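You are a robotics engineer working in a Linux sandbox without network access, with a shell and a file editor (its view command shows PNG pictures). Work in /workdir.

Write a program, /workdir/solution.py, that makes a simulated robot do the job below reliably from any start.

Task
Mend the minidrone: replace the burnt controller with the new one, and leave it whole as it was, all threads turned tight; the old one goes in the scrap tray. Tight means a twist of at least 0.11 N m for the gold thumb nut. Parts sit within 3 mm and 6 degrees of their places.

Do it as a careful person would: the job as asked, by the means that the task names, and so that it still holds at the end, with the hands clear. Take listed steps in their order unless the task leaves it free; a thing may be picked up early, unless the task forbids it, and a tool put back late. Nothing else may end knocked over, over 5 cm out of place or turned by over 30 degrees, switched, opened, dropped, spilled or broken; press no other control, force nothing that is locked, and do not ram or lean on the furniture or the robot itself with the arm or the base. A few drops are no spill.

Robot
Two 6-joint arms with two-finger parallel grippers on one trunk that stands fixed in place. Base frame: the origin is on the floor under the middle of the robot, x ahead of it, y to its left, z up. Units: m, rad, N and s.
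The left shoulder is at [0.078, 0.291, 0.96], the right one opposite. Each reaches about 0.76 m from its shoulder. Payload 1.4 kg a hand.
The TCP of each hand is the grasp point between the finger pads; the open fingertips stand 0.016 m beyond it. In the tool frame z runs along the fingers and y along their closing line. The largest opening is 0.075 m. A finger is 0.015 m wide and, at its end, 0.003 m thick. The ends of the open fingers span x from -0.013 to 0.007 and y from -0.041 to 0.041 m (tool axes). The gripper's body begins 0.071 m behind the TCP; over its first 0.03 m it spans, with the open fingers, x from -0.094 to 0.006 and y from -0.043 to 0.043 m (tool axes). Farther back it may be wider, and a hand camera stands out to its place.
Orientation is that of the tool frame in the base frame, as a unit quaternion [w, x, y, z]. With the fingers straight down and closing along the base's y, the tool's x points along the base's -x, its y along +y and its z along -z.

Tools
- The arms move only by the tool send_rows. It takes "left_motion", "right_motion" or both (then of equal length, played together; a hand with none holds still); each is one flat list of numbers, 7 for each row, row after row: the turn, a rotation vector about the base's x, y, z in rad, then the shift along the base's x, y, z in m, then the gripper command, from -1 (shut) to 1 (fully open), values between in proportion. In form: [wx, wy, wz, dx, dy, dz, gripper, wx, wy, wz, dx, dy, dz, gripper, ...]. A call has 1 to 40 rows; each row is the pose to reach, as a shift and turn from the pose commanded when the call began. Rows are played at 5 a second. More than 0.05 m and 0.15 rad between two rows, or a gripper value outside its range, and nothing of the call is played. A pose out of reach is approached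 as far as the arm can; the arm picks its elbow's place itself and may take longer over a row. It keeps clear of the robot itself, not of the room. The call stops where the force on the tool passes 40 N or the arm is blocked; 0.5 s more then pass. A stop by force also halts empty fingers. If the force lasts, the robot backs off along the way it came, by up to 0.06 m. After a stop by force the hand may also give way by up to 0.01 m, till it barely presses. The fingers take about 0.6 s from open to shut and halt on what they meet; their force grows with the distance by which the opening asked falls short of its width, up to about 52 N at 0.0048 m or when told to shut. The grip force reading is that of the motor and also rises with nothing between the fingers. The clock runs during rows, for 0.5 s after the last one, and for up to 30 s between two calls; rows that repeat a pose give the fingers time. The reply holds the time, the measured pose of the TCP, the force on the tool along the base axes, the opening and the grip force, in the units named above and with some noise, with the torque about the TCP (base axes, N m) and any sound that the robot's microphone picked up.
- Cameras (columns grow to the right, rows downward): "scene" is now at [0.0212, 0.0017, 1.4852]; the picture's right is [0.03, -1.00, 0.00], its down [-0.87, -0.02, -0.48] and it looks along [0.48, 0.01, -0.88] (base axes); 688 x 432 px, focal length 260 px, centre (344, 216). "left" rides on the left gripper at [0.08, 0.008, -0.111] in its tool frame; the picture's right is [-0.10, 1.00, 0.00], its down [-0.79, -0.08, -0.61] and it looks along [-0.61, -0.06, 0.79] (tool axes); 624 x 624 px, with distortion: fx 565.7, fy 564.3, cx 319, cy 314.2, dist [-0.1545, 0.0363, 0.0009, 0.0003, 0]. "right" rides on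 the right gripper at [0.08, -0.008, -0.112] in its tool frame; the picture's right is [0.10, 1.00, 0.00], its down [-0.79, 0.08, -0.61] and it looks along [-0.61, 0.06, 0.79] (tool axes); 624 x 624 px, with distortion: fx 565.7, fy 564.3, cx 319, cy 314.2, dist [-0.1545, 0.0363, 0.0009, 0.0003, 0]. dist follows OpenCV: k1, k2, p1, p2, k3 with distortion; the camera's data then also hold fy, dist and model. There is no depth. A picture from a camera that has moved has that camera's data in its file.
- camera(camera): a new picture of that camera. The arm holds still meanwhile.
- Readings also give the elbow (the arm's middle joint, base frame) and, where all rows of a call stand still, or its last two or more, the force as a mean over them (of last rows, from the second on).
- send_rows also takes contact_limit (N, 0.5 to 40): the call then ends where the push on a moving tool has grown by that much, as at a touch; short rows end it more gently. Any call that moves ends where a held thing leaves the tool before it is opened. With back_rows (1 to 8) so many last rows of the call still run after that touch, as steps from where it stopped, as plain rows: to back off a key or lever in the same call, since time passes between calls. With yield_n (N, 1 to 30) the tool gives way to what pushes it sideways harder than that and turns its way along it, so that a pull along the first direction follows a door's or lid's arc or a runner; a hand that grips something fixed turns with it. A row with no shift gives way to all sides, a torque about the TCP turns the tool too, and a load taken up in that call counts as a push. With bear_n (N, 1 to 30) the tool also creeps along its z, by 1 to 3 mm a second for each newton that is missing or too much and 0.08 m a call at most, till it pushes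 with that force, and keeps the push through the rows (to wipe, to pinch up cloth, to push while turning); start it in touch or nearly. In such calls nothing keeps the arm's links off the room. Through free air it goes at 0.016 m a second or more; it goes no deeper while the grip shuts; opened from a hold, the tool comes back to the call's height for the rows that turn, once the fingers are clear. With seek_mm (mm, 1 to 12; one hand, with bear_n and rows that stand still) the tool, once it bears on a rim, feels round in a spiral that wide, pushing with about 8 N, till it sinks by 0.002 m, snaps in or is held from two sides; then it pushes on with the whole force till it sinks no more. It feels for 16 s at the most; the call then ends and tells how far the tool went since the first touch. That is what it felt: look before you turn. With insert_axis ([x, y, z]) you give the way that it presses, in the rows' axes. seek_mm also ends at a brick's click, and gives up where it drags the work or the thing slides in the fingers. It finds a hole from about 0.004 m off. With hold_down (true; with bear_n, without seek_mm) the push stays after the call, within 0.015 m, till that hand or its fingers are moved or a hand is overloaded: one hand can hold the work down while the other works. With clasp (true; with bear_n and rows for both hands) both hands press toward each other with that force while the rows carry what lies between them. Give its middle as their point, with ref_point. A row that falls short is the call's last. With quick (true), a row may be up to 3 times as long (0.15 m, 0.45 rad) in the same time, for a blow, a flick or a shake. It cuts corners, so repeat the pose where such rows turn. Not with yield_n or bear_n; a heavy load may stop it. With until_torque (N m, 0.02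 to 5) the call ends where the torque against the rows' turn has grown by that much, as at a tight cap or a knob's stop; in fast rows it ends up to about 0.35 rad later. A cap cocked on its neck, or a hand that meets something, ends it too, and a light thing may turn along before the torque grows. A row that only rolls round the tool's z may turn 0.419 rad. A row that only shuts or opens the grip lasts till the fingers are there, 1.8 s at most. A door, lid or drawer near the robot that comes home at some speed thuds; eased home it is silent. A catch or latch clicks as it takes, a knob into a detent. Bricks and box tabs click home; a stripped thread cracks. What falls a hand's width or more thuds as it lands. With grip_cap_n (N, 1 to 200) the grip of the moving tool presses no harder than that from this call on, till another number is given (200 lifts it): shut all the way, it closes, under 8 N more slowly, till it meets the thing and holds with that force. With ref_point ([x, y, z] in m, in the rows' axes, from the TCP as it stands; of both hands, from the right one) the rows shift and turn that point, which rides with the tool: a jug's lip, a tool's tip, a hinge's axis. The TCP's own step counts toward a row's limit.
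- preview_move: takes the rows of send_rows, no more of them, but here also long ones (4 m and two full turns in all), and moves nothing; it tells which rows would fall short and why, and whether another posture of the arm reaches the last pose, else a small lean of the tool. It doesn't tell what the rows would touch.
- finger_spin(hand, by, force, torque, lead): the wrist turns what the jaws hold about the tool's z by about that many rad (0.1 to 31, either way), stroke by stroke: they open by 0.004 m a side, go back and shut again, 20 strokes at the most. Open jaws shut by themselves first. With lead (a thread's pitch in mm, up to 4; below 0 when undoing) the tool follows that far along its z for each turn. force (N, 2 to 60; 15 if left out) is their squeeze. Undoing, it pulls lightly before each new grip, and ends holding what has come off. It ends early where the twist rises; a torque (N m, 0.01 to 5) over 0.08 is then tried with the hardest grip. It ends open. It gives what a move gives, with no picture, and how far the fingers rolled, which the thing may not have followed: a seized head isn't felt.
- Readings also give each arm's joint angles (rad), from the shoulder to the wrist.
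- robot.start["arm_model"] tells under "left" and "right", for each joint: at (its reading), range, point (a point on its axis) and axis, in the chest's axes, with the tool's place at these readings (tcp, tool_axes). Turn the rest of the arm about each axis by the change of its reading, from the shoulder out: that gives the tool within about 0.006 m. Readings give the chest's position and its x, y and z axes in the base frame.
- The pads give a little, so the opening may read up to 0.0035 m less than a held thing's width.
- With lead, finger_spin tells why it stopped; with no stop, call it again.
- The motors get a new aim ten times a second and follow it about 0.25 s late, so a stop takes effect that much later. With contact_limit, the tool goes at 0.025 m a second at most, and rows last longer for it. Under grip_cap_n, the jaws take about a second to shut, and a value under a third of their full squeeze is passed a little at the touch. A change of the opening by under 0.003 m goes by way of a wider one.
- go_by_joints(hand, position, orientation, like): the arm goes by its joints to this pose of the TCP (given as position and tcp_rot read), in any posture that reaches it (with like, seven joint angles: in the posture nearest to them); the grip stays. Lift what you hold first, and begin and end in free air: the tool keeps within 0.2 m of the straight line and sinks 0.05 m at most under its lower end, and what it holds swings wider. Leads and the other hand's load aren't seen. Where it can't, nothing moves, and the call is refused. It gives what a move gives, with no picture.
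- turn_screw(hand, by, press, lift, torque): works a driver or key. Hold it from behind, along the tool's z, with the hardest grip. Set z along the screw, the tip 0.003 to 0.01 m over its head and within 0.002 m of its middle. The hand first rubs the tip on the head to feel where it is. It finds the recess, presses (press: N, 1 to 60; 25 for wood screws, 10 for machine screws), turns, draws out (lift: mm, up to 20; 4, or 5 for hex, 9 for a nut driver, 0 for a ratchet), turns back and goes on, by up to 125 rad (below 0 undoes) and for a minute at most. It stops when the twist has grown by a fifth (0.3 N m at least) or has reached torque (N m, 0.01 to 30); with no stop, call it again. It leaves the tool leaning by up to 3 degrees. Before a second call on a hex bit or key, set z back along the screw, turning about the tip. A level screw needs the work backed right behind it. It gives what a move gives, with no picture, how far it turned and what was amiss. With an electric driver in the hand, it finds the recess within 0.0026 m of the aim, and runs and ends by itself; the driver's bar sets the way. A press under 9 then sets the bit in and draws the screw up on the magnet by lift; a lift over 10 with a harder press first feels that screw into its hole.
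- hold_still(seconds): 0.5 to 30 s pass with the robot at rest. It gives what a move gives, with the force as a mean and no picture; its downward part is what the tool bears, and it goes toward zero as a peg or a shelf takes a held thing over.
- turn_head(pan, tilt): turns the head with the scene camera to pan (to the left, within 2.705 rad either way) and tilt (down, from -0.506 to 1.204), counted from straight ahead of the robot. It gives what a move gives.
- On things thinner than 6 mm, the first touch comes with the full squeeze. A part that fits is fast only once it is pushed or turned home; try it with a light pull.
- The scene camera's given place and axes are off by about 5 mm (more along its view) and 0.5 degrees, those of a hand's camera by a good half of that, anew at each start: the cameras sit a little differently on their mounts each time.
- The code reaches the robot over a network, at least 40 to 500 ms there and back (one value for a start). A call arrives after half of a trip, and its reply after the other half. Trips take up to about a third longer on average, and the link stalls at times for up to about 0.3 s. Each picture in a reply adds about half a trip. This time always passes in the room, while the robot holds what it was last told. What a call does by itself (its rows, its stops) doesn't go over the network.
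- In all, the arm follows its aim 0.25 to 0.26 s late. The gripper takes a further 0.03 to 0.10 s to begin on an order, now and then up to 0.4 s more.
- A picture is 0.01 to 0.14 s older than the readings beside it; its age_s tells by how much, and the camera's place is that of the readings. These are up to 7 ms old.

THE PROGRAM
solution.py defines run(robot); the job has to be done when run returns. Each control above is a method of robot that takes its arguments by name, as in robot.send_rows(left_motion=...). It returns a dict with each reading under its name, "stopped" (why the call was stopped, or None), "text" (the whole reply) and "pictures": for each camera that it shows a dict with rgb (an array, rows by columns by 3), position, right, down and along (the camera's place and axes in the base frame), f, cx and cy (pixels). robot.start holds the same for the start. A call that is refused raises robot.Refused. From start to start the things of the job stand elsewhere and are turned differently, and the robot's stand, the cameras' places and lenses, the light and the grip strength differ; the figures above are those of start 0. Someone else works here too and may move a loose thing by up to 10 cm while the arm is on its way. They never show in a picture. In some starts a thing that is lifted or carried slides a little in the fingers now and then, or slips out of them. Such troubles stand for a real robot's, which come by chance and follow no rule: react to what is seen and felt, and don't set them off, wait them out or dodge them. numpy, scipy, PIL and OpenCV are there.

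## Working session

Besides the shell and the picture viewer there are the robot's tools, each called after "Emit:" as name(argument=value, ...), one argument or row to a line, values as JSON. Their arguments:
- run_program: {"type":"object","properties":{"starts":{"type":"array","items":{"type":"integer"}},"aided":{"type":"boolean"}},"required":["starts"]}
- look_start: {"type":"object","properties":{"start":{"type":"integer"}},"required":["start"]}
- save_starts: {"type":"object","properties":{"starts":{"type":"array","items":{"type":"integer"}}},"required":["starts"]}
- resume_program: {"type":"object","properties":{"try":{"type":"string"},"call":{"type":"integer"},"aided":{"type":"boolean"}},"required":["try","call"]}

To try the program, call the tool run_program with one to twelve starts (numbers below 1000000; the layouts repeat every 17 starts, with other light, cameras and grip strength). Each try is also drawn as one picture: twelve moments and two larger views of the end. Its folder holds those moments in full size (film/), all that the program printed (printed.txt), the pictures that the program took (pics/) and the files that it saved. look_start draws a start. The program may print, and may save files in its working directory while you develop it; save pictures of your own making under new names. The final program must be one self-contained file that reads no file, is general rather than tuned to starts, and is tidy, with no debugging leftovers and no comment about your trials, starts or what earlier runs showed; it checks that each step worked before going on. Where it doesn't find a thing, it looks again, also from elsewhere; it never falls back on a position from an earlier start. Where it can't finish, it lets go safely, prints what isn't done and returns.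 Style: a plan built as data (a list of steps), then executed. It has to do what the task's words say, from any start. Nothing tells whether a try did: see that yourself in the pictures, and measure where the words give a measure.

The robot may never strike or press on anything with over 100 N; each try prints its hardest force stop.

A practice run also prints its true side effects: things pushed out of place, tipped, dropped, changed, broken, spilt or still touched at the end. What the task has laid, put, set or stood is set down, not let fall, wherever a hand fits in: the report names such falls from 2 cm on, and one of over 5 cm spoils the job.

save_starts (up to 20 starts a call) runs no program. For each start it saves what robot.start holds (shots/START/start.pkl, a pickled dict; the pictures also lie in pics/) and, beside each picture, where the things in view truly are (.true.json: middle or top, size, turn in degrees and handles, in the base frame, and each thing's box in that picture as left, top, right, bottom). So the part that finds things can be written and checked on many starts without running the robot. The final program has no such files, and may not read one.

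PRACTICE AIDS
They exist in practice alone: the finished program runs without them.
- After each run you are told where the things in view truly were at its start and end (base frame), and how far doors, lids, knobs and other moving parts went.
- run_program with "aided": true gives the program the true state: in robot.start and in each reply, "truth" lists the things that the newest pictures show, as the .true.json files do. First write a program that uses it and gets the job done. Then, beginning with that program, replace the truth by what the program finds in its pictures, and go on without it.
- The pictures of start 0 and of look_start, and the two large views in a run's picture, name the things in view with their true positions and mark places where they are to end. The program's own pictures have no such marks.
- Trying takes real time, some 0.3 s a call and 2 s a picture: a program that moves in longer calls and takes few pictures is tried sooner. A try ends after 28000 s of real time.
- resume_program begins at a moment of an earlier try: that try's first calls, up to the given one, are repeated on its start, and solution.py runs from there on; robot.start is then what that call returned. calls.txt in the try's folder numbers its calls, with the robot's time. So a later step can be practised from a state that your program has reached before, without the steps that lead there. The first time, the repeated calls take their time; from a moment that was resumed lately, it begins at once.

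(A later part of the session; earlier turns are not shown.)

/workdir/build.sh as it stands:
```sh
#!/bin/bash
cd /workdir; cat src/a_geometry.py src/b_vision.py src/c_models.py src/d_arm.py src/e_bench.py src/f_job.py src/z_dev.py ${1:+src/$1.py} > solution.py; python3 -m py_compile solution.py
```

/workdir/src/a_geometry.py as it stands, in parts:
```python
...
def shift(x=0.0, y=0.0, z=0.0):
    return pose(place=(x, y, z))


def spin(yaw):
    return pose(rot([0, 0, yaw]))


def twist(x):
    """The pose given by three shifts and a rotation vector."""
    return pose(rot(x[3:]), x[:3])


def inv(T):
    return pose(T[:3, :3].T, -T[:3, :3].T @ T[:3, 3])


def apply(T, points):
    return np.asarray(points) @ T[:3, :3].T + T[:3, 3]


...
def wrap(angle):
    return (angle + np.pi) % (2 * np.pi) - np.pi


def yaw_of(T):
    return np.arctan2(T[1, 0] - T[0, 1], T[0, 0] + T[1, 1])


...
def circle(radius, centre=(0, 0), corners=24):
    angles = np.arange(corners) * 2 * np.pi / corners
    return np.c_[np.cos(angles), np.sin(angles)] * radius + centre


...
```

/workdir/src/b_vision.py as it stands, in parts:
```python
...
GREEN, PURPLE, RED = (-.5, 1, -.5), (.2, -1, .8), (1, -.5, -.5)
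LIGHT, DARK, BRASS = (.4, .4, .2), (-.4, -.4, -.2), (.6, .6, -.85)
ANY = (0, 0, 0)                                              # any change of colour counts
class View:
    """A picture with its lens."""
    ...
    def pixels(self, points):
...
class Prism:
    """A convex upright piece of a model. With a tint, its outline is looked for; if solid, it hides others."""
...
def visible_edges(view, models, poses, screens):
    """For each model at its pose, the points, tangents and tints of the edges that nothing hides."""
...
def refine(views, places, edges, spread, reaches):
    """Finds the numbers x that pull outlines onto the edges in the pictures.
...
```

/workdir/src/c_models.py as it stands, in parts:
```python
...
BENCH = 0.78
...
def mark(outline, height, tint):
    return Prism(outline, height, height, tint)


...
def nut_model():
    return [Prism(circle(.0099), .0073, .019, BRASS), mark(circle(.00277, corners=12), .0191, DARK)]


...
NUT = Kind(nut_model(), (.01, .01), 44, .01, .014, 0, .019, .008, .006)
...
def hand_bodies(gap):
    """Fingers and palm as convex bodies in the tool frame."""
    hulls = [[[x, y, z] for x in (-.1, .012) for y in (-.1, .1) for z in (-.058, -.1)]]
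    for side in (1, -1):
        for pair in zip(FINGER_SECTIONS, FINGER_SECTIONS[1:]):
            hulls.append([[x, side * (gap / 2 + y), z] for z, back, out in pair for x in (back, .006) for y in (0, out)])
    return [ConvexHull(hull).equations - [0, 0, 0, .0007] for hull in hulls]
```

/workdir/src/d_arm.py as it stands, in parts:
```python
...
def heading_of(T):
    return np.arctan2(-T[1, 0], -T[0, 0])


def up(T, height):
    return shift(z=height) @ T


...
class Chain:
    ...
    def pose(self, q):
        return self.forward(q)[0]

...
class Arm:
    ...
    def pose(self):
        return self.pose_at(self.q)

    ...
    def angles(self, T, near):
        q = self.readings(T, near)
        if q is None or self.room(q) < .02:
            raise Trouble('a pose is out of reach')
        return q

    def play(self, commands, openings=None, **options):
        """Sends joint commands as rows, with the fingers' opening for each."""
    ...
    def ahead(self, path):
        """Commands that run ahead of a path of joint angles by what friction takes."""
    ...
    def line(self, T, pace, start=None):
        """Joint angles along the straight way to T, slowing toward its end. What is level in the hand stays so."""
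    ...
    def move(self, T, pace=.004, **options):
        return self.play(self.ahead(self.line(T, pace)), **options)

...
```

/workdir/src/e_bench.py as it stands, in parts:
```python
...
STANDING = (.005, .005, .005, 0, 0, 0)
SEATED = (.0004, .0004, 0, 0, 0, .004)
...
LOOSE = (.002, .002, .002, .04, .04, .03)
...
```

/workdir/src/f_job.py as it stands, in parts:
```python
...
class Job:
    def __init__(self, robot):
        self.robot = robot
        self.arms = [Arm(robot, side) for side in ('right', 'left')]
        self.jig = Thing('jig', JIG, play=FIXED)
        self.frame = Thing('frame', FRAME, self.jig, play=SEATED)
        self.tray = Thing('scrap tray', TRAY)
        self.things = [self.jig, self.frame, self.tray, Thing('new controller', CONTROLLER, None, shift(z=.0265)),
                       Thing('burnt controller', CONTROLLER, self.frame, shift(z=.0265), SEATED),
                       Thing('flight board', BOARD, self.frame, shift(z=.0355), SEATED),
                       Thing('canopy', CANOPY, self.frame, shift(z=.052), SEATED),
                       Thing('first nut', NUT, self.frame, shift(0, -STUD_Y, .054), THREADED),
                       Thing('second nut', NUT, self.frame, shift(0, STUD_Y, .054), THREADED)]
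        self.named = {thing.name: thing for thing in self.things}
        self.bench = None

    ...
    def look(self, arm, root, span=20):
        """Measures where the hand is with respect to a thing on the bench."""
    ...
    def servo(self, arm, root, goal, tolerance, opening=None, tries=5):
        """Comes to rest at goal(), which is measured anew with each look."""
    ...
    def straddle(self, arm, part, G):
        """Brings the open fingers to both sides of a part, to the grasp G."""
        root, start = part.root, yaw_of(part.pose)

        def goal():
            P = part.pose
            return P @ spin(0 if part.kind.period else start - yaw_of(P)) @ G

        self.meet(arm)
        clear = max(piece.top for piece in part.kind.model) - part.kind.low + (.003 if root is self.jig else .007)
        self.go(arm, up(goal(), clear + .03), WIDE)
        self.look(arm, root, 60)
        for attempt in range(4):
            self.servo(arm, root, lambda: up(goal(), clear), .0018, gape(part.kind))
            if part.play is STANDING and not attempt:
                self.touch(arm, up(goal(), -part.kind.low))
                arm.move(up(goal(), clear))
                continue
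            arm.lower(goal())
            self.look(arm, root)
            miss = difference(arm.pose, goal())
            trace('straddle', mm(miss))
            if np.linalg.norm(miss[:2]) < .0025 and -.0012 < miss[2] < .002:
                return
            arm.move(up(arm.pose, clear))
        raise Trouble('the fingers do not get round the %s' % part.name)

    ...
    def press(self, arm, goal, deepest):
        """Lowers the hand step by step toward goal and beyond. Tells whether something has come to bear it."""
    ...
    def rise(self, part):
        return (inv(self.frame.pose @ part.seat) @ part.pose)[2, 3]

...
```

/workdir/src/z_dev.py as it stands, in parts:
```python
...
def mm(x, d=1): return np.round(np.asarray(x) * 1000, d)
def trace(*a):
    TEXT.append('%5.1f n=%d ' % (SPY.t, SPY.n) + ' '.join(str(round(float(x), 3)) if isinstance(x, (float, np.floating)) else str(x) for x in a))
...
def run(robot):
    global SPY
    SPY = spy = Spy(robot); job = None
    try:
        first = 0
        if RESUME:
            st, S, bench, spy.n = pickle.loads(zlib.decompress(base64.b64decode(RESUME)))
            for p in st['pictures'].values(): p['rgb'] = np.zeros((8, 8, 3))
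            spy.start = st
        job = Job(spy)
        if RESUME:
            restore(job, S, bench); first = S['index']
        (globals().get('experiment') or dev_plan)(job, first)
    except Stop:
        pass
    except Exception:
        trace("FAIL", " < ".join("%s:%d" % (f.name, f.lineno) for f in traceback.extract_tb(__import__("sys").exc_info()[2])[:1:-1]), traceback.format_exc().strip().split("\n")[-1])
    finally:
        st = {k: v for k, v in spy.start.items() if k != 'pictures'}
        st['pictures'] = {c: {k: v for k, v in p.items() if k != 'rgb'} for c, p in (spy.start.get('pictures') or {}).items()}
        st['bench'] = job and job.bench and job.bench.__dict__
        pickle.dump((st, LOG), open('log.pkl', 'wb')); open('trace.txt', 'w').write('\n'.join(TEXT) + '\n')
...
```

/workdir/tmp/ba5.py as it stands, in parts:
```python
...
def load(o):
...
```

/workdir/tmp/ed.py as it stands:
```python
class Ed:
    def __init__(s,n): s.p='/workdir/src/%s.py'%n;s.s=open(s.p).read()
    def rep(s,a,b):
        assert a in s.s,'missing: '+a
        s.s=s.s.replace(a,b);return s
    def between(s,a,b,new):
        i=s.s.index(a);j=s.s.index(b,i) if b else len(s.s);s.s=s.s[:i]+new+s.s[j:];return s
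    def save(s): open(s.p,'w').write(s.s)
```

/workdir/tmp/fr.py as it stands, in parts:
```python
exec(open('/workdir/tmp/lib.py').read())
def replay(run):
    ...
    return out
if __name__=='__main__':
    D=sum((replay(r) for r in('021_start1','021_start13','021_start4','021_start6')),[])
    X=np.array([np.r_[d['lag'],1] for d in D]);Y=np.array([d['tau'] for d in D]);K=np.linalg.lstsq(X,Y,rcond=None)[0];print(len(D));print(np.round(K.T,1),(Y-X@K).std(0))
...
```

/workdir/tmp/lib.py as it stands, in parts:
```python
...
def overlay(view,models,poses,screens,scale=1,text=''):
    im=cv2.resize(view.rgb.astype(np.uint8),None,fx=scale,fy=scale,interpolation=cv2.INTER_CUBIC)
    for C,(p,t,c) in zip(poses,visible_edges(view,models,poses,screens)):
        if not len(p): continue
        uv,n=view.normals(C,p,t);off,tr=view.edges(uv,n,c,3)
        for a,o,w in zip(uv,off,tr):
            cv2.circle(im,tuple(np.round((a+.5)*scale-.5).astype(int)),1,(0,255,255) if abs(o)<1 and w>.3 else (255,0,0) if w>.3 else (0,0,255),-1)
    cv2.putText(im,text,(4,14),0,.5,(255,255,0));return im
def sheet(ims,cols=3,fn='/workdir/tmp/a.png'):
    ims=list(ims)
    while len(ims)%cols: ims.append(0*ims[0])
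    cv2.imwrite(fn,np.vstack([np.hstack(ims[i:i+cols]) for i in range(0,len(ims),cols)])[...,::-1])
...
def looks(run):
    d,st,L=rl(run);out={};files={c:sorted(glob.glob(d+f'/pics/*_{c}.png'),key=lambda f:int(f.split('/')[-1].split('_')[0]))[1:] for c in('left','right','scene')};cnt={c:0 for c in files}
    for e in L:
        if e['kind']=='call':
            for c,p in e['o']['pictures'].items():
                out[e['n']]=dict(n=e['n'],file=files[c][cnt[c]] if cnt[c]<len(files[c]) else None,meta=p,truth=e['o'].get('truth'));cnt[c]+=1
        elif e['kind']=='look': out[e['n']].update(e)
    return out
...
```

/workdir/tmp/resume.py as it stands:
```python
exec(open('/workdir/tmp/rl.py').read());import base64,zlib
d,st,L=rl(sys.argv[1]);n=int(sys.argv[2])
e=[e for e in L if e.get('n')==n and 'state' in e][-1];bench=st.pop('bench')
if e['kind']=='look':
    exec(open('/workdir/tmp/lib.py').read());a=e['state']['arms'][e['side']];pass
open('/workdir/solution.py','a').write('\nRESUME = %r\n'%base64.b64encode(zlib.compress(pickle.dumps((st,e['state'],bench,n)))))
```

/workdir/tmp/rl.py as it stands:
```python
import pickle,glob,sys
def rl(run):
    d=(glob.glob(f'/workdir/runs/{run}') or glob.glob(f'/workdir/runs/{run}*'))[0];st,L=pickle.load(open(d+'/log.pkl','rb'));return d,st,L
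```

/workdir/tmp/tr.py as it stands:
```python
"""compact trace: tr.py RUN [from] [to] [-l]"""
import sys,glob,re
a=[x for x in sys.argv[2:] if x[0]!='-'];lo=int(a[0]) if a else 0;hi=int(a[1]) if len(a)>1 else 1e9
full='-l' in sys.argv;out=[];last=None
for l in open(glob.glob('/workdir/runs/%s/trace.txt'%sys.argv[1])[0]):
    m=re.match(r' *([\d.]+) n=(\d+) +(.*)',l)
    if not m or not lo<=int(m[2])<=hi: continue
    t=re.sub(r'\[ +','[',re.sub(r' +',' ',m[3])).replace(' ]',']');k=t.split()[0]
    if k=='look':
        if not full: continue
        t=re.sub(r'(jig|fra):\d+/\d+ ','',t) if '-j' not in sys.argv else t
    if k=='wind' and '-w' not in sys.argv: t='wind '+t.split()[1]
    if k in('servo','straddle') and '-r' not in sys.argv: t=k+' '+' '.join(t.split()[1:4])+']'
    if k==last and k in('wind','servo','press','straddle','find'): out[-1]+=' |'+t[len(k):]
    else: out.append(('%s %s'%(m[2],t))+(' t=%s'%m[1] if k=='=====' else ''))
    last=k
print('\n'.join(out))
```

View /workdir/tmp/a.png

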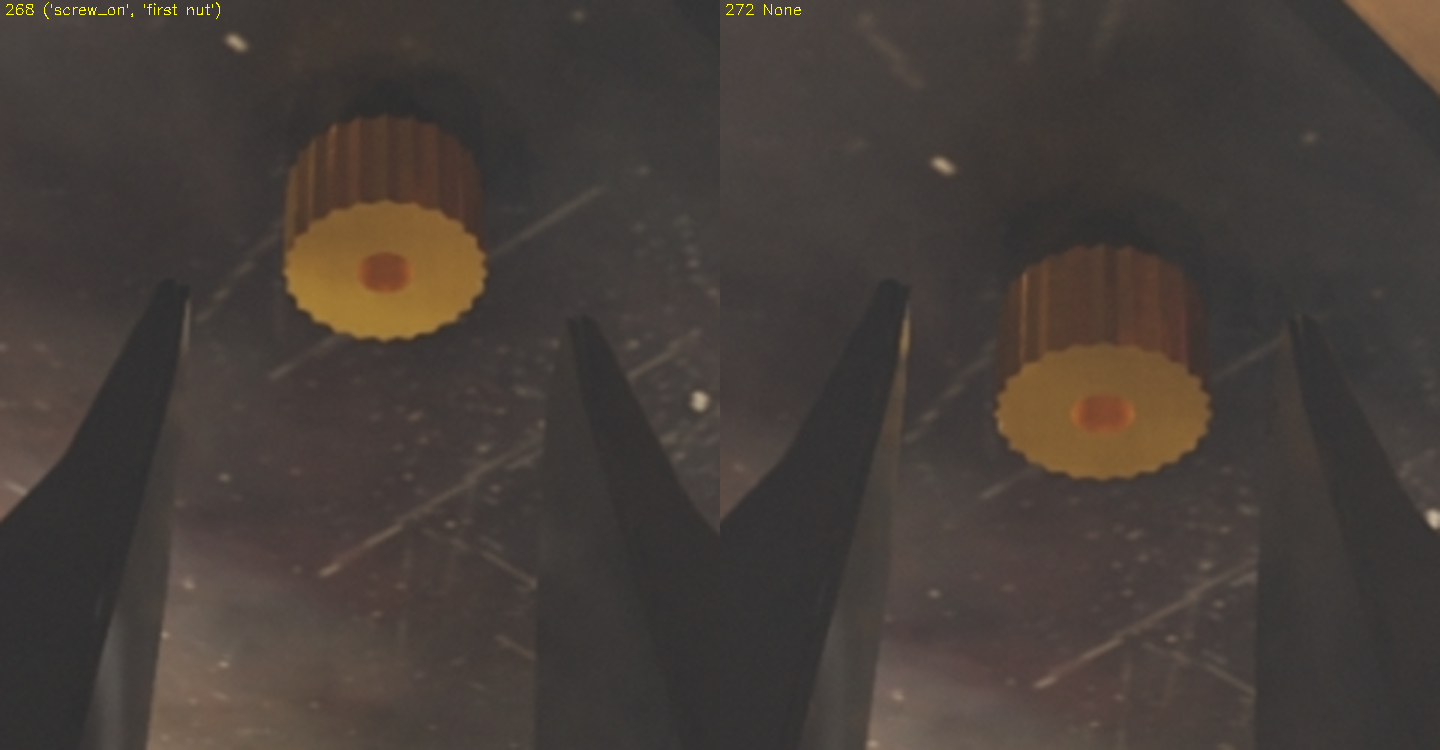

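```bash
cd /workdir && cat > tmp/nut.py <<'E'
src=open('/workdir/tmp/lib.py').read();exec(src)
import os
if not os.path.exists('tmp/nutset.pkl'):
    S=[]
    for run in ('021_start1','021_start4','021_start13','021_start6','022_start1','023_start1'):
        K=looks(run);prev=None
        for n,o in K.items():
            if 'poses' not in o: continue
            for t in o['state']['things']:
                if 'nut' in t['name'] and t['name'] in o['poses'] and t['name']==o['tag'][-1] and (t['play']!='THREADED' or n%8<2):
                    C=inv(o['mount'])@t['local'] if t['base']==o['side'] else inv(o['eye'])@o['poses'][t['name']]
                    S.append((run,n,t['play'],o['file'],o['meta'],C,[p@o['mount'] for p in hand_bodies(o['gap'])]))
    o=K[272];S.append((run,272,'STANDING',o['file'],o['meta'],S[-1][5]@shift(z=.0125),S[-1][6]));pickle.dump(S,open('tmp/nutset.pkl','wb'))
S=pickle.load(open('tmp/nutset.pkl','rb'));V=[View(dict(s[4],rgb=np.array(Image.open(s[3]).convert('RGB')))) for s in S]
def ev(M,show=False):
    R={};ims=[]
    for s,v in zip(S,V):
        C=s[5];x,c=refine([v],lambda x:[C@twist(x)],lambda P:visible_edges(v,[M],P,s[6]),STANDING,(10,6,4,3,2,2));R.setdefault(s[2],[]).append((c[0,0]/c[0,1],*(x[:3]*1e3)))
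        if show and s[2]!='THREADED':
            u=v.pixels(apply(C,[[0,0,.014]]))[0];im=overlay(v,[M],[C@twist(x)],s[6],2);a,b=(u*2).astype(int);im=np.ascontiguousarray(im[b-100:b+100,a-100:a+100]);cv2.putText(im,'%s %d %.2f'%(s[0][-3:],s[1],c[0,0]/c[0,1]),(2,12),0,.45,(255,255,0));ims.append(im)
    if show: sheet(ims,7)
    return ' '.join('%s n=%d min %.2f mean %.2f dz %.1f+-%.1f |'%(k[:4],len(r),np.min(r,0)[0],np.mean(r,0)[0],np.mean(r,0)[3],np.std(r,0)[3]) for k,r in R.items())
if __name__=='__main__':
  print('old',ev(NUT.model))
  for side in (BRASS,(.9,.5,-1.2),(1.2,.3,-1.3)):
    for top in (ANY,(.6,.6,-.2)):
        M=[Prism(circle(.0099),.0073,.019,side),mark(circle(.0099),.0191,top),mark(circle(.00277,corners=12),.0191,(-.2,-.9,0))];print(side,top,ev(M,side[0]==.9 and top!=ANY))
E
python3 tmp/nut.py
```

```text
old THRE n=31 min 0.72 mean 0.92 dz 0.3+-0.5 | UPRI n=11 min 0.31 mean 0.66 dz 0.4+-1.1 | STAN n=17 min 0.41 mean 0.78 dz -0.1+-2.4 |
(0.6, 0.6, -0.85) (0, 0, 0) THRE n=31 min 0.66 mean 0.88 dz -0.1+-0.7 | UPRI n=11 min 0.42 mean 0.69 dz 0.6+-0.8 | STAN n=17 min 0.03 mean 0.80 dz -0.5+-2.4 |
(0.6, 0.6, -0.85) (0.6, 0.6, -0.2) THRE n=31 min 0.59 mean 0.86 dz -0.0+-0.7 | UPRI n=11 min 0.35 mean 0.63 dz 0.8+-0.8 | STAN n=17 min 0.07 mean 0.80 dz -0.6+-2.3 |
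(0.9, 0.5, -1.2) (0, 0, 0) THRE n=31 min 0.75 mean 0.89 dz -0.0+-0.6 | UPRI n=11 min 0.43 mean 0.71 dz 0.5+-0.8 | STAN n=17 min 0.11 mean 0.83 dz -0.7+-2.3 |
(0.9, 0.5, -1.2) (0.6, 0.6, -0.2) THRE n=31 min 0.69 mean 0.87 dz 0.0+-0.6 | UPRI n=11 min 0.38 mean 0.65 dz 0.7+-0.8 | STAN n=17 min 0.07 mean 0.82 dz -0.6+-2.4 |
(1.2, 0.3, -1.3) (0, 0, 0) THRE n=31 min 0.75 mean 0.90 dz 0.0+-0.6 | UPRI n=11 min 0.42 mean 0.71 dz 0.5+-0.8 | STAN n=17 min 0.13 mean 0.84 dz -0.6+-2.3 |
(1.2, 0.3, -1.3) (0.6, 0.6, -0.2) THRE n=31 min 0.70 mean 0.88 dz 0.0+-0.6 | UPRI n=11 min 0.39 mean 0.66 dz 0.7+-0.8 | STAN n=17 min 0.11 mean 0.84 dz -0.7+-2.3 |
```

View /workdir/tmp/a.png

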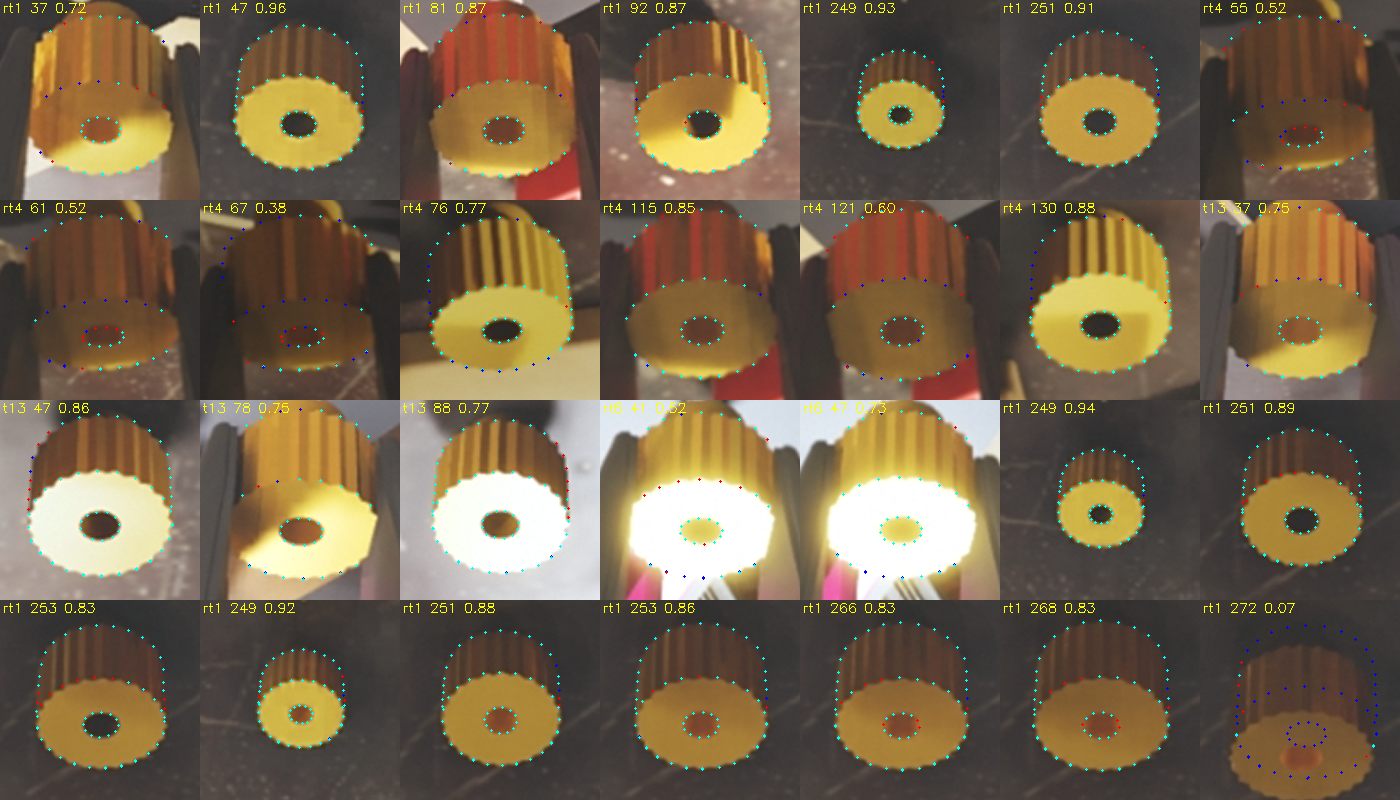

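```bash
cd /workdir && python3 - <<'E'
exec(open('tmp/ed.py').read())
Ed('c_models').rep("return [Prism(circle(.0099), .0073, .019, BRASS), mark(circle(.00277, corners=12), .0191, DARK)]","return [Prism(circle(.0099), .0073, .019, BRASS), mark(circle(.0099), .0191, ANY),\n            mark(circle(.00277, corners=12), .0191, BORE)]").save()
Ed('b_vision').rep("LIGHT, DARK, BRASS = (.4, .4, .2), (-.4, -.4, -.2), (.6, .6, -.85)","LIGHT, DARK, BRASS, BORE = (.4, .4, .2), (-.4, -.4, -.2), (1, .4, -1.2), (-.2, -.9, 0)").save()
E
./build.sh; python3 tmp/resume.py 023_start1 247
```

```text
(no output)
```

Emit:
resume_program(
  try="021_start1",
  call=247,
  aided=true,
)

```text
start 1: the program ran to its end; ended at 640 s after 50 calls; force stops 0; side effects: none; picture: runs/024_start1/film.png
truly, at the start (base frame, m): new controller middle [0.407, -0.203, 0.784], turned -63.0 degrees; purple flight board middle [0.384, -0.04, 0.82], turned -90.0 degrees; canopy plate middle [0.384, -0.04, 0.842], turned -90.0 degrees; gold thumb nut middle [0.384, 0.002, 0.844], turned -90.0 degrees; gold thumb nut middle [0.384, -0.082, 0.844], turned -90.0 degrees; burnt controller middle [0.384, -0.036, 0.811], turned -90.0 degrees; scrap tray top [0.371, 0.132, 0.784], turned 90.0 degrees; scrap tray middle [0.371, 0.132, 0.794], turned -90.0 degrees; minidrone frame middle [0.384, -0.04, 0.815], turned -90.0 degrees; orange left-turning propeller middle [0.576, -0.2, 0.783], turned -171.0 degrees; orange right-turning propeller middle [0.561, -0.342, 0.783], turned -134.0 degrees
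truly, at the end (base frame, m): new controller middle [0.385, -0.035, 0.811], turned -90.0 degrees; purple flight board middle [0.385, -0.039, 0.82], turned -90.0 degrees; canopy plate middle [0.385, -0.039, 0.842], turned -90.0 degrees; gold thumb nut middle [0.484, 0.074, 0.789], turned -46.0 degrees; gold thumb nut middle [0.385, -0.082, 0.846], turned 71.0 degrees; burnt controller middle [0.369, 0.134, 0.788], turned 0.0 degrees; scrap tray top [0.371, 0.132, 0.784], turned 90.0 degrees; minidrone frame middle [0.385, -0.04, 0.815], turned -90.0 degrees; scrap tray middle [0.371, 0.132, 0.794], turned -90.0 degrees; orange left-turning propeller middle [0.576, -0.2, 0.783], turned -171.0 degrees; white parts tray middle [0.726, -0.076, 0.797], turned 92.0 degrees; red screwdriver middle [0.701, 0.014, 0.792], turned 175.0 degrees; steel tweezers middle [0.772, 0.079, 0.782], turned 96.0 degrees; drone transmitter middle [0.794, -0.22, 0.799], turned 93.0 degrees; rubber battery pad middle [0.83, -0.056, 0.781], turned 90.0 degrees
truly, parts that move: arm switch turns from -16 (shut) to 16 (open) degrees: -16 at the start, -16 to -16 on the way, -16 at the end
```

```bash
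cd /workdir && python3 tmp/tr.py 024_start1 -l -r | cut -c1-220
```

```text
247 ===== screw_on first nut t=0.0
249 find first nut False 0.93 0.06
249 look first nut fir:65/70 jump [-0. 0.6 -0.8]
249 route first nut right [-0. -42. 54.] 1.63 0.71
251 look first nut fir:62/70 jump [-1.5 -1.5 7.4]
253 look first nut fir:61/70 jump [-1.8 -1.8 3.1]
253 servo [1.4 0.2 2.5 -0.9 -4.3 -2.4]
255 look first nut fir:64/70 jump [-1.8 -1.9 3.]
255 servo [-0.1 -0.6 1.3 0.9 -0.7 5.]
256 press 22.4 23.7 | 17.4 18.2 | 12.4 14.1 | 7.4 9.2 | 2.4 4.6 | -2.6 -1.9 | -7.6 -3.2 | -12.6 -3.7
267 look first nut fir:60/70 jump [-0.8 -0.8 1.3]
267 servo [-0.4 -0.6 1.5 0.7 -3.6 1.9]
271 look first nut fir:47/70 jump [-0.8 -0.9 1.2]
271 straddle [-0.6 -0.9 1.5 -3.7 5.9 2.2]
272 gap 0.019
275 look jig new:16/25 fli:39/49 can:77/118 fir:34/46 jump [-0.2 -4.5 1.4]
277 look jig new:17/26 fli:35/50 can:53/95 fir:25/46 jump [0.3 -0.3 -0.1]
277 servo [0.9 -0.6 -1.5 -5.9 -5.1 -6.1]
279 look jig new:18/26 fli:39/50 can:57/96 fir:27/46 jump [-0. -0. -0.]
279 servo [-0.5 0.3 -0.8 2. 3.9 0.6]
280 press 3.2 4.9 | -1.8 4.7
283 look jig new:18/26 fli:38/50 can:55/95 fir:38/46 jump [0.1 -0.2 0.]
283 offered [1.4 -1.2 6.1]
283 truth [('gold t', [100.0, 114.0, 9.0], -46.0, 0), ('gold t', [0.0, -41.0, 69.0], 10.0, 0)]
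285 look jig new:5/15 fli:22/41 can:56/83 fir:44/46 jump [1.2 2. 1.1]
285 turned [-0.7 1.1 5.4]
285 truth [('gold t', [100.0, 114.0, 9.0], -46.0, 0), ('gold t', [0.0, -41.0, 68.0], 165.0, 0)]
287 look jig new:6/15 fli:26/43 can:62/89 fir:64/70 jump [-0.2 0.7 -1.5]
287 open 4.2
287 truth [('gold t', [100.0, 114.0, 9.0], -46.0, 0), ('gold t', [0.0, -41.0, 68.0], 164.0, 0)]
289 look jig new:18/26 fli:38/50 can:53/95 fir:52/70 jump [-1.4 0. 1.1]
291 look jig new:19/26 fli:40/51 can:53/95 fir:58/70 jump [-0. 0.2 0.]
291 wind 3.8
291 truth [('gold t', [100.0, 114.0, 9.0], -46.0, 0), ('gold t', [0.0, -41.0, 68.0], -42.0, 0)]
293 look jig new:17/26 fli:44/52 can:54/96 fir:61/70 jump [-0.1 -0.1 0.2]
293 wind 3.32
293 truth [('gold t', [100.0, 114.0, 9.0], -46.0, 0), ('gold t', [1.0, -42.0, 67.0], 115.0, 0)]
295 look jig new:19/26 fli:40/52 can:55/93 fir:57/70 jump [0.2 0.1 -0.]
295 wind 2.89
295 truth [('gold t', [100.0, 114.0, 9.0], -46.0, 0), ('gold t', [1.0, -42.0, 67.0], -88.0, 0)]
297 look jig new:19/26 fli:42/52 can:55/94 fir:61/70 jump [-0.2 0.1 -0.]
297 wind 2.57
297 truth [('gold t', [100.0, 114.0, 9.0], -46.0, 0), ('gold t', [1.0, -42.0, 66.0], 71.0, 0)]
```

```bash
cd /workdir && cat > src/x10.py <<'E'


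def experiment(job, first):
    nut = job.named['first nut']; arm, tilt, end, start = nut.stroke; job.step = ('x',)
    def rel(): return mm((inv(job.frame.pose @ nut.seat) @ nut.pose)[:3, 3])
    def tr(): return [(mm(np.array(t['centre']) - SPY.origin, 0).tolist(), t['yaw'], t['tilt']) for t in SPY.truth if 'nut' in t['name'] and t['centre'][2] > .82]
    def pulled():
        job.frame.play = LOOSE; job.look(arm, job.jig); job.frame.play = SEATED
        return job.rise(nut) > .008
    def yaw(): return start + wrap(heading_of(inv(job.frame.pose) @ arm.pose) - start + 1.5) - 1.5
    def turn(z, a, b):
        P = shift(*nut.pose[:2, 3], BENCH + .054 + z) @ spin(yaw_of(job.frame.pose))
        arm.play(arm.ahead(arm.line(P @ spin(a - start) @ inv(nut.local), .004)) + arm.ahead([arm.angles(P @ spin(y - start) @ inv(nut.local), arm.aim) for y in np.linspace(a, b, int(abs(a - b) / .25) + 2)]), quick=True)
    for a, dx, dy in [(0, 0, 0), (-1, 0, 0), (-2, 0, 0), (-2.8, 0, 0), (0, 1.5, 0), (0, -1.5, 0), (0, 0, 2), (0, 0, -2), (0, 2.5, 0), (0, -2.5, 0)]:
        a += start
        goal = lambda: job.frame.pose @ nut.seat @ shift(dx / 1e3, dy / 1e3) @ spin(a - start) @ inv(nut.local)
        arm.move(up(goal(), .013), .02)
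        job.look(arm, job.jig)
        job.servo(arm, job.jig, lambda: up(goal(), .009), .0007, tries=4)
        r0 = rel(); job.press(arm, goal(), .008); job.look(arm, job.jig)
        trace('TEST', round(a - start, 1), dx, dy, 'above', r0, 'pressed', rel(), tr())
        turn(0, a, a - .7); job.look(arm, job.jig); trace('TEST   turned', rel(), tr())
        turn(.013, a - .7, a - .7); free = pulled(); trace('TEST   pulled', free, rel(), tr())
        if not free:
            turn(.013, a - .7, start + .1); free = pulled(); trace('TEST   undone', free, rel(), tr())
            if not free: return
E
./build.sh x10; python3 tmp/resume.py 024_start1 279
```

```text
(no output)
```

Emit:
resume_program(
  try="024_start1",
  call=279,
  aided=true,
)

```text
start 1: the program ran to its end; ended at 594 s after 2 calls; force stops 0; side effects: mend nut1 is still touched; picture: runs/025_start1/film.png
truly, at the start (base frame, m): new controller middle [0.407, -0.203, 0.784], turned -63.0 degrees; purple flight board middle [0.384, -0.04, 0.82], turned -90.0 degrees; canopy plate middle [0.384, -0.04, 0.842], turned -90.0 degrees; gold thumb nut middle [0.384, 0.002, 0.844], turned -90.0 degrees; gold thumb nut middle [0.384, -0.082, 0.844], turned -90.0 degrees; burnt controller middle [0.384, -0.036, 0.811], turned -90.0 degrees; scrap tray top [0.371, 0.132, 0.784], turned 90.0 degrees; scrap tray middle [0.371, 0.132, 0.794], turned -90.0 degrees; minidrone frame middle [0.384, -0.04, 0.815], turned -90.0 degrees; orange left-turning propeller middle [0.576, -0.2, 0.783], turned -171.0 degrees; orange right-turning propeller middle [0.561, -0.342, 0.783], turned -134.0 degrees
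truly, at the end (base frame, m): new controller middle [0.384, -0.035, 0.811], turned -90.0 degrees; purple flight board middle [0.383, -0.039, 0.82], turned -90.0 degrees; canopy plate middle [0.384, -0.039, 0.842], turned -90.0 degrees; gold thumb nut middle [0.484, 0.074, 0.789], turned -46.0 degrees; gold thumb nut middle [0.383, -0.08, 0.852], turned 9.0 degrees; burnt controller middle [0.369, 0.134, 0.788], turned 0.0 degrees; scrap tray top [0.371, 0.132, 0.784], turned 90.0 degrees; minidrone frame middle [0.384, -0.039, 0.815], turned -90.0 degrees; scrap tray middle [0.371, 0.132, 0.794], turned -90.0 degrees; orange left-turning propeller middle [0.576, -0.2, 0.783], turned -171.0 degrees; white parts tray middle [0.726, -0.076, 0.797], turned 92.0 degrees; red screwdriver middle [0.701, 0.014, 0.792], turned 175.0 degrees; steel tweezers middle [0.772, 0.079, 0.782], turned 96.0 degrees; drone transmitter middle [0.794, -0.22, 0.799], turned 93.0 degrees
```

```bash
cd /workdir && python3 tmp/tr.py 025_start1 | grep -v -e servo -e ' press ' | cut -c1-220
```

```text
281 FAIL snapshot:1427 < trace_look:1400 < accept:894 < look:908 AttributeError: 'Job' object has no attribute 'index'
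```

```bash
cd /workdir && sed -i "s/restore(job, S, bench); first = S\['index'\]/restore(job, S, bench); first = job.index = S['index']/" src/z_dev.py && ./build.sh x10; python3 tmp/resume.py 024_start1 279
```

```text
(no output)
```

Emit:
resume_program(
  try="024_start1",
  call=279,
  aided=true,
)

```text
start 1: the program ran to its end; ended at 867 s after 169 calls; force stops 0; side effects: mend nut1 is still touched; picture: runs/026_start1/film.png
truly, at the start (base frame, m): new controller middle [0.407, -0.203, 0.784], turned -63.0 degrees; purple flight board middle [0.384, -0.04, 0.82], turned -90.0 degrees; canopy plate middle [0.384, -0.04, 0.842], turned -90.0 degrees; gold thumb nut middle [0.384, 0.002, 0.844], turned -90.0 degrees; gold thumb nut middle [0.384, -0.082, 0.844], turned -90.0 degrees; burnt controller middle [0.384, -0.036, 0.811], turned -90.0 degrees; scrap tray top [0.371, 0.132, 0.784], turned 90.0 degrees; scrap tray middle [0.371, 0.132, 0.794], turned -90.0 degrees; minidrone frame middle [0.384, -0.04, 0.815], turned -90.0 degrees; orange left-turning propeller middle [0.576, -0.2, 0.783], turned -171.0 degrees; orange right-turning propeller middle [0.561, -0.342, 0.783], turned -134.0 degrees
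truly, at the end (base frame, m): new controller middle [0.384, -0.036, 0.811], turned -90.0 degrees; purple flight board middle [0.384, -0.04, 0.82], turned -90.0 degrees; canopy plate middle [0.384, -0.039, 0.842], turned -90.0 degrees; gold thumb nut middle [0.484, 0.074, 0.789], turned -46.0 degrees; gold thumb nut middle [0.383, -0.077, 0.855], turned -16.0 degrees; burnt controller middle [0.369, 0.134, 0.788], turned 0.0 degrees; scrap tray top [0.371, 0.132, 0.784], turned 90.0 degrees; minidrone frame middle [0.383, -0.039, 0.815], turned -90.0 degrees; scrap tray middle [0.371, 0.132, 0.794], turned -90.0 degrees; orange left-turning propeller middle [0.576, -0.2, 0.783], turned -171.0 degrees; white parts tray middle [0.726, -0.076, 0.797], turned 92.0 degrees; red screwdriver middle [0.701, 0.014, 0.792], turned 175.0 degrees; steel tweezers middle [0.772, 0.079, 0.782], turned 96.0 degrees; drone transmitter middle [0.794, -0.22, 0.799], turned 93.0 degrees
truly, parts that move: transmitter model wheel turns from 0 (shut) to 360 (open) degrees: -0 at the start, -0 to -0 on the way, -0 at the end
```

```bash
cd /workdir && python3 tmp/tr.py 026_start1 | grep -v -e servo -e ' press ' | cut -c1-220
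```

```text
288 TEST 0.0 0 0 above [-0.3 0.3 9.8] pressed [1.3 -0.9 5.8] [([0.0, -41.0, 69.0], 10.0, 0)]
290 TEST turned [0.5 -1.4 5.9] [([0.0, -41.0, 69.0], -30.0, 0)]
292 TEST pulled False [0.4 -1.7 6.2] [([-1.0, -42.0, 69.0], -30.0, 0)]
294 TEST undone True [1.2 1.1 10.9] [([0.0, -40.0, 73.0], 16.0, 1)]
303 TEST -1.0 0 0 above [0.4 -0.1 8.8] pressed [0.1 -1.4 6.1] [([0.0, -41.0, 69.0], -47.0, 0)]
305 TEST turned [-1. -1.3 6.3] [([0.0, -41.0, 69.0], -86.0, 0)]
307 TEST pulled False [-1. -1.4 6.4] [([0.0, -42.0, 70.0], -86.0, 0)]
309 TEST undone True [-1.3 0.2 16.6] [([-2.0, -41.0, 79.0], 17.0, 1)]
323 TEST -2.0 0 0 above [0.1 -0.3 9.] pressed [-1.5 -0.6 6.4] [([1.0, -42.0, 69.0], -103.0, 0)]
325 TEST turned [-1.3 0.5 6.3] [([1.0, -42.0, 69.0], -142.0, 0)]
327 TEST pulled False [-1.5 0.5 6.3] [([0.0, -42.0, 69.0], -143.0, 0)]
329 TEST undone True [-0.6 -0. 11.8] [([-3.0, -41.0, 74.0], 18.0, 1)]
340 TEST -2.8 0 0 above [0.1 -0.6 9.2] pressed [0.5 -0.2 7.6] [([2.0, -43.0, 70.0], -148.0, 0)]
342 TEST turned [3.7 0.6 7.5] [([4.0, -43.0, 70.0], 172.0, 1)]
344 TEST pulled True [4.1 2.8 10.3] [([5.0, -41.0, 73.0], 172.0, 1)]
358 TEST 0.0 1.5 0 above [1.6 -0.3 9.3] pressed [1.2 -1.1 6.1] [([0.0, -42.0, 69.0], 13.0, 0)]
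360 TEST turned [0.2 -1.3 6.] [([0.0, -42.0, 69.0], -26.0, 0)]
362 TEST pulled False [0.2 -1.5 6.2] [([0.0, -42.0, 70.0], -27.0, 0)]
364 TEST undone True [0.7 1. 9.6] [([-1.0, -40.0, 72.0], 19.0, 1)]
372 TEST 0.0 -1.5 0 above [-1.1 0.6 8.8] pressed [-1.1 0.3 7.] [([-3.0, -40.0, 70.0], 14.0, 1)]
374 TEST turned [0.5 -1.2 5.8] [([0.0, -42.0, 69.0], -17.0, 0)]
376 TEST pulled False [0.6 -1.6 6.3] [([0.0, -42.0, 72.0], -17.0, 0)]
378 TEST undone True [0.9 1.6 13.3] [([0.0, -39.0, 76.0], 29.0, 0)]
390 TEST 0.0 0 2 above [-0.3 2.4 8.9] pressed [-0.4 2.3 6.9] [([-1.0, -39.0, 70.0], 24.0, 1)]
392 TEST turned [1.9 2.2 7.1] [([2.0, -38.0, 70.0], -16.0, 0)]
394 TEST pulled True [2.3 1.3 10.6] [([2.0, -39.0, 73.0], -17.0, 0)]
405 TEST 0.0 0 -2 above [0. -2.3 9.1] pressed [1.3 -0.8 6.] [([0.0, -42.0, 69.0], 24.0, 0)]
407 TEST turned [0.5 -1.4 5.9] [([0.0, -42.0, 69.0], -16.0, 0)]
409 TEST pulled False [0.6 -1.7 6.3] [([0.0, -42.0, 70.0], -16.0, 0)]
411 TEST undone True [1.6 0.8 12.4] [([0.0, -40.0, 75.0], 30.0, 1)]
424 TEST 0.0 2.5 0 above [2.8 -0.1 8.8] pressed [1. -0.8 6.1] [([1.0, -41.0, 69.0], 24.0, 0)]
426 TEST turned [0.3 -1.4 6.] [([1.0, -41.0, 69.0], -15.0, 0)]
428 TEST pulled False [0.4 -1.7 6.3] [([0.0, -42.0, 70.0], -15.0, 0)]
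430 TEST undone True [0.3 0.5 10.5] [([-2.0, -40.0, 73.0], 31.0, 1)]
444 TEST 0.0 -2.5 0 above [-2.9 0.7 8.4] pressed [-2.3 1.1 7.2] [([-4.0, -40.0, 70.0], 25.0, 1)]
446 TEST turned [-0.1 1.7 7.3] [([-1.0, -38.0, 70.0], -16.0, 1)]
448 TEST pulled True [0.1 2.6 12.5] [([-1.0, -37.0, 75.0], -16.0, 1)]
```

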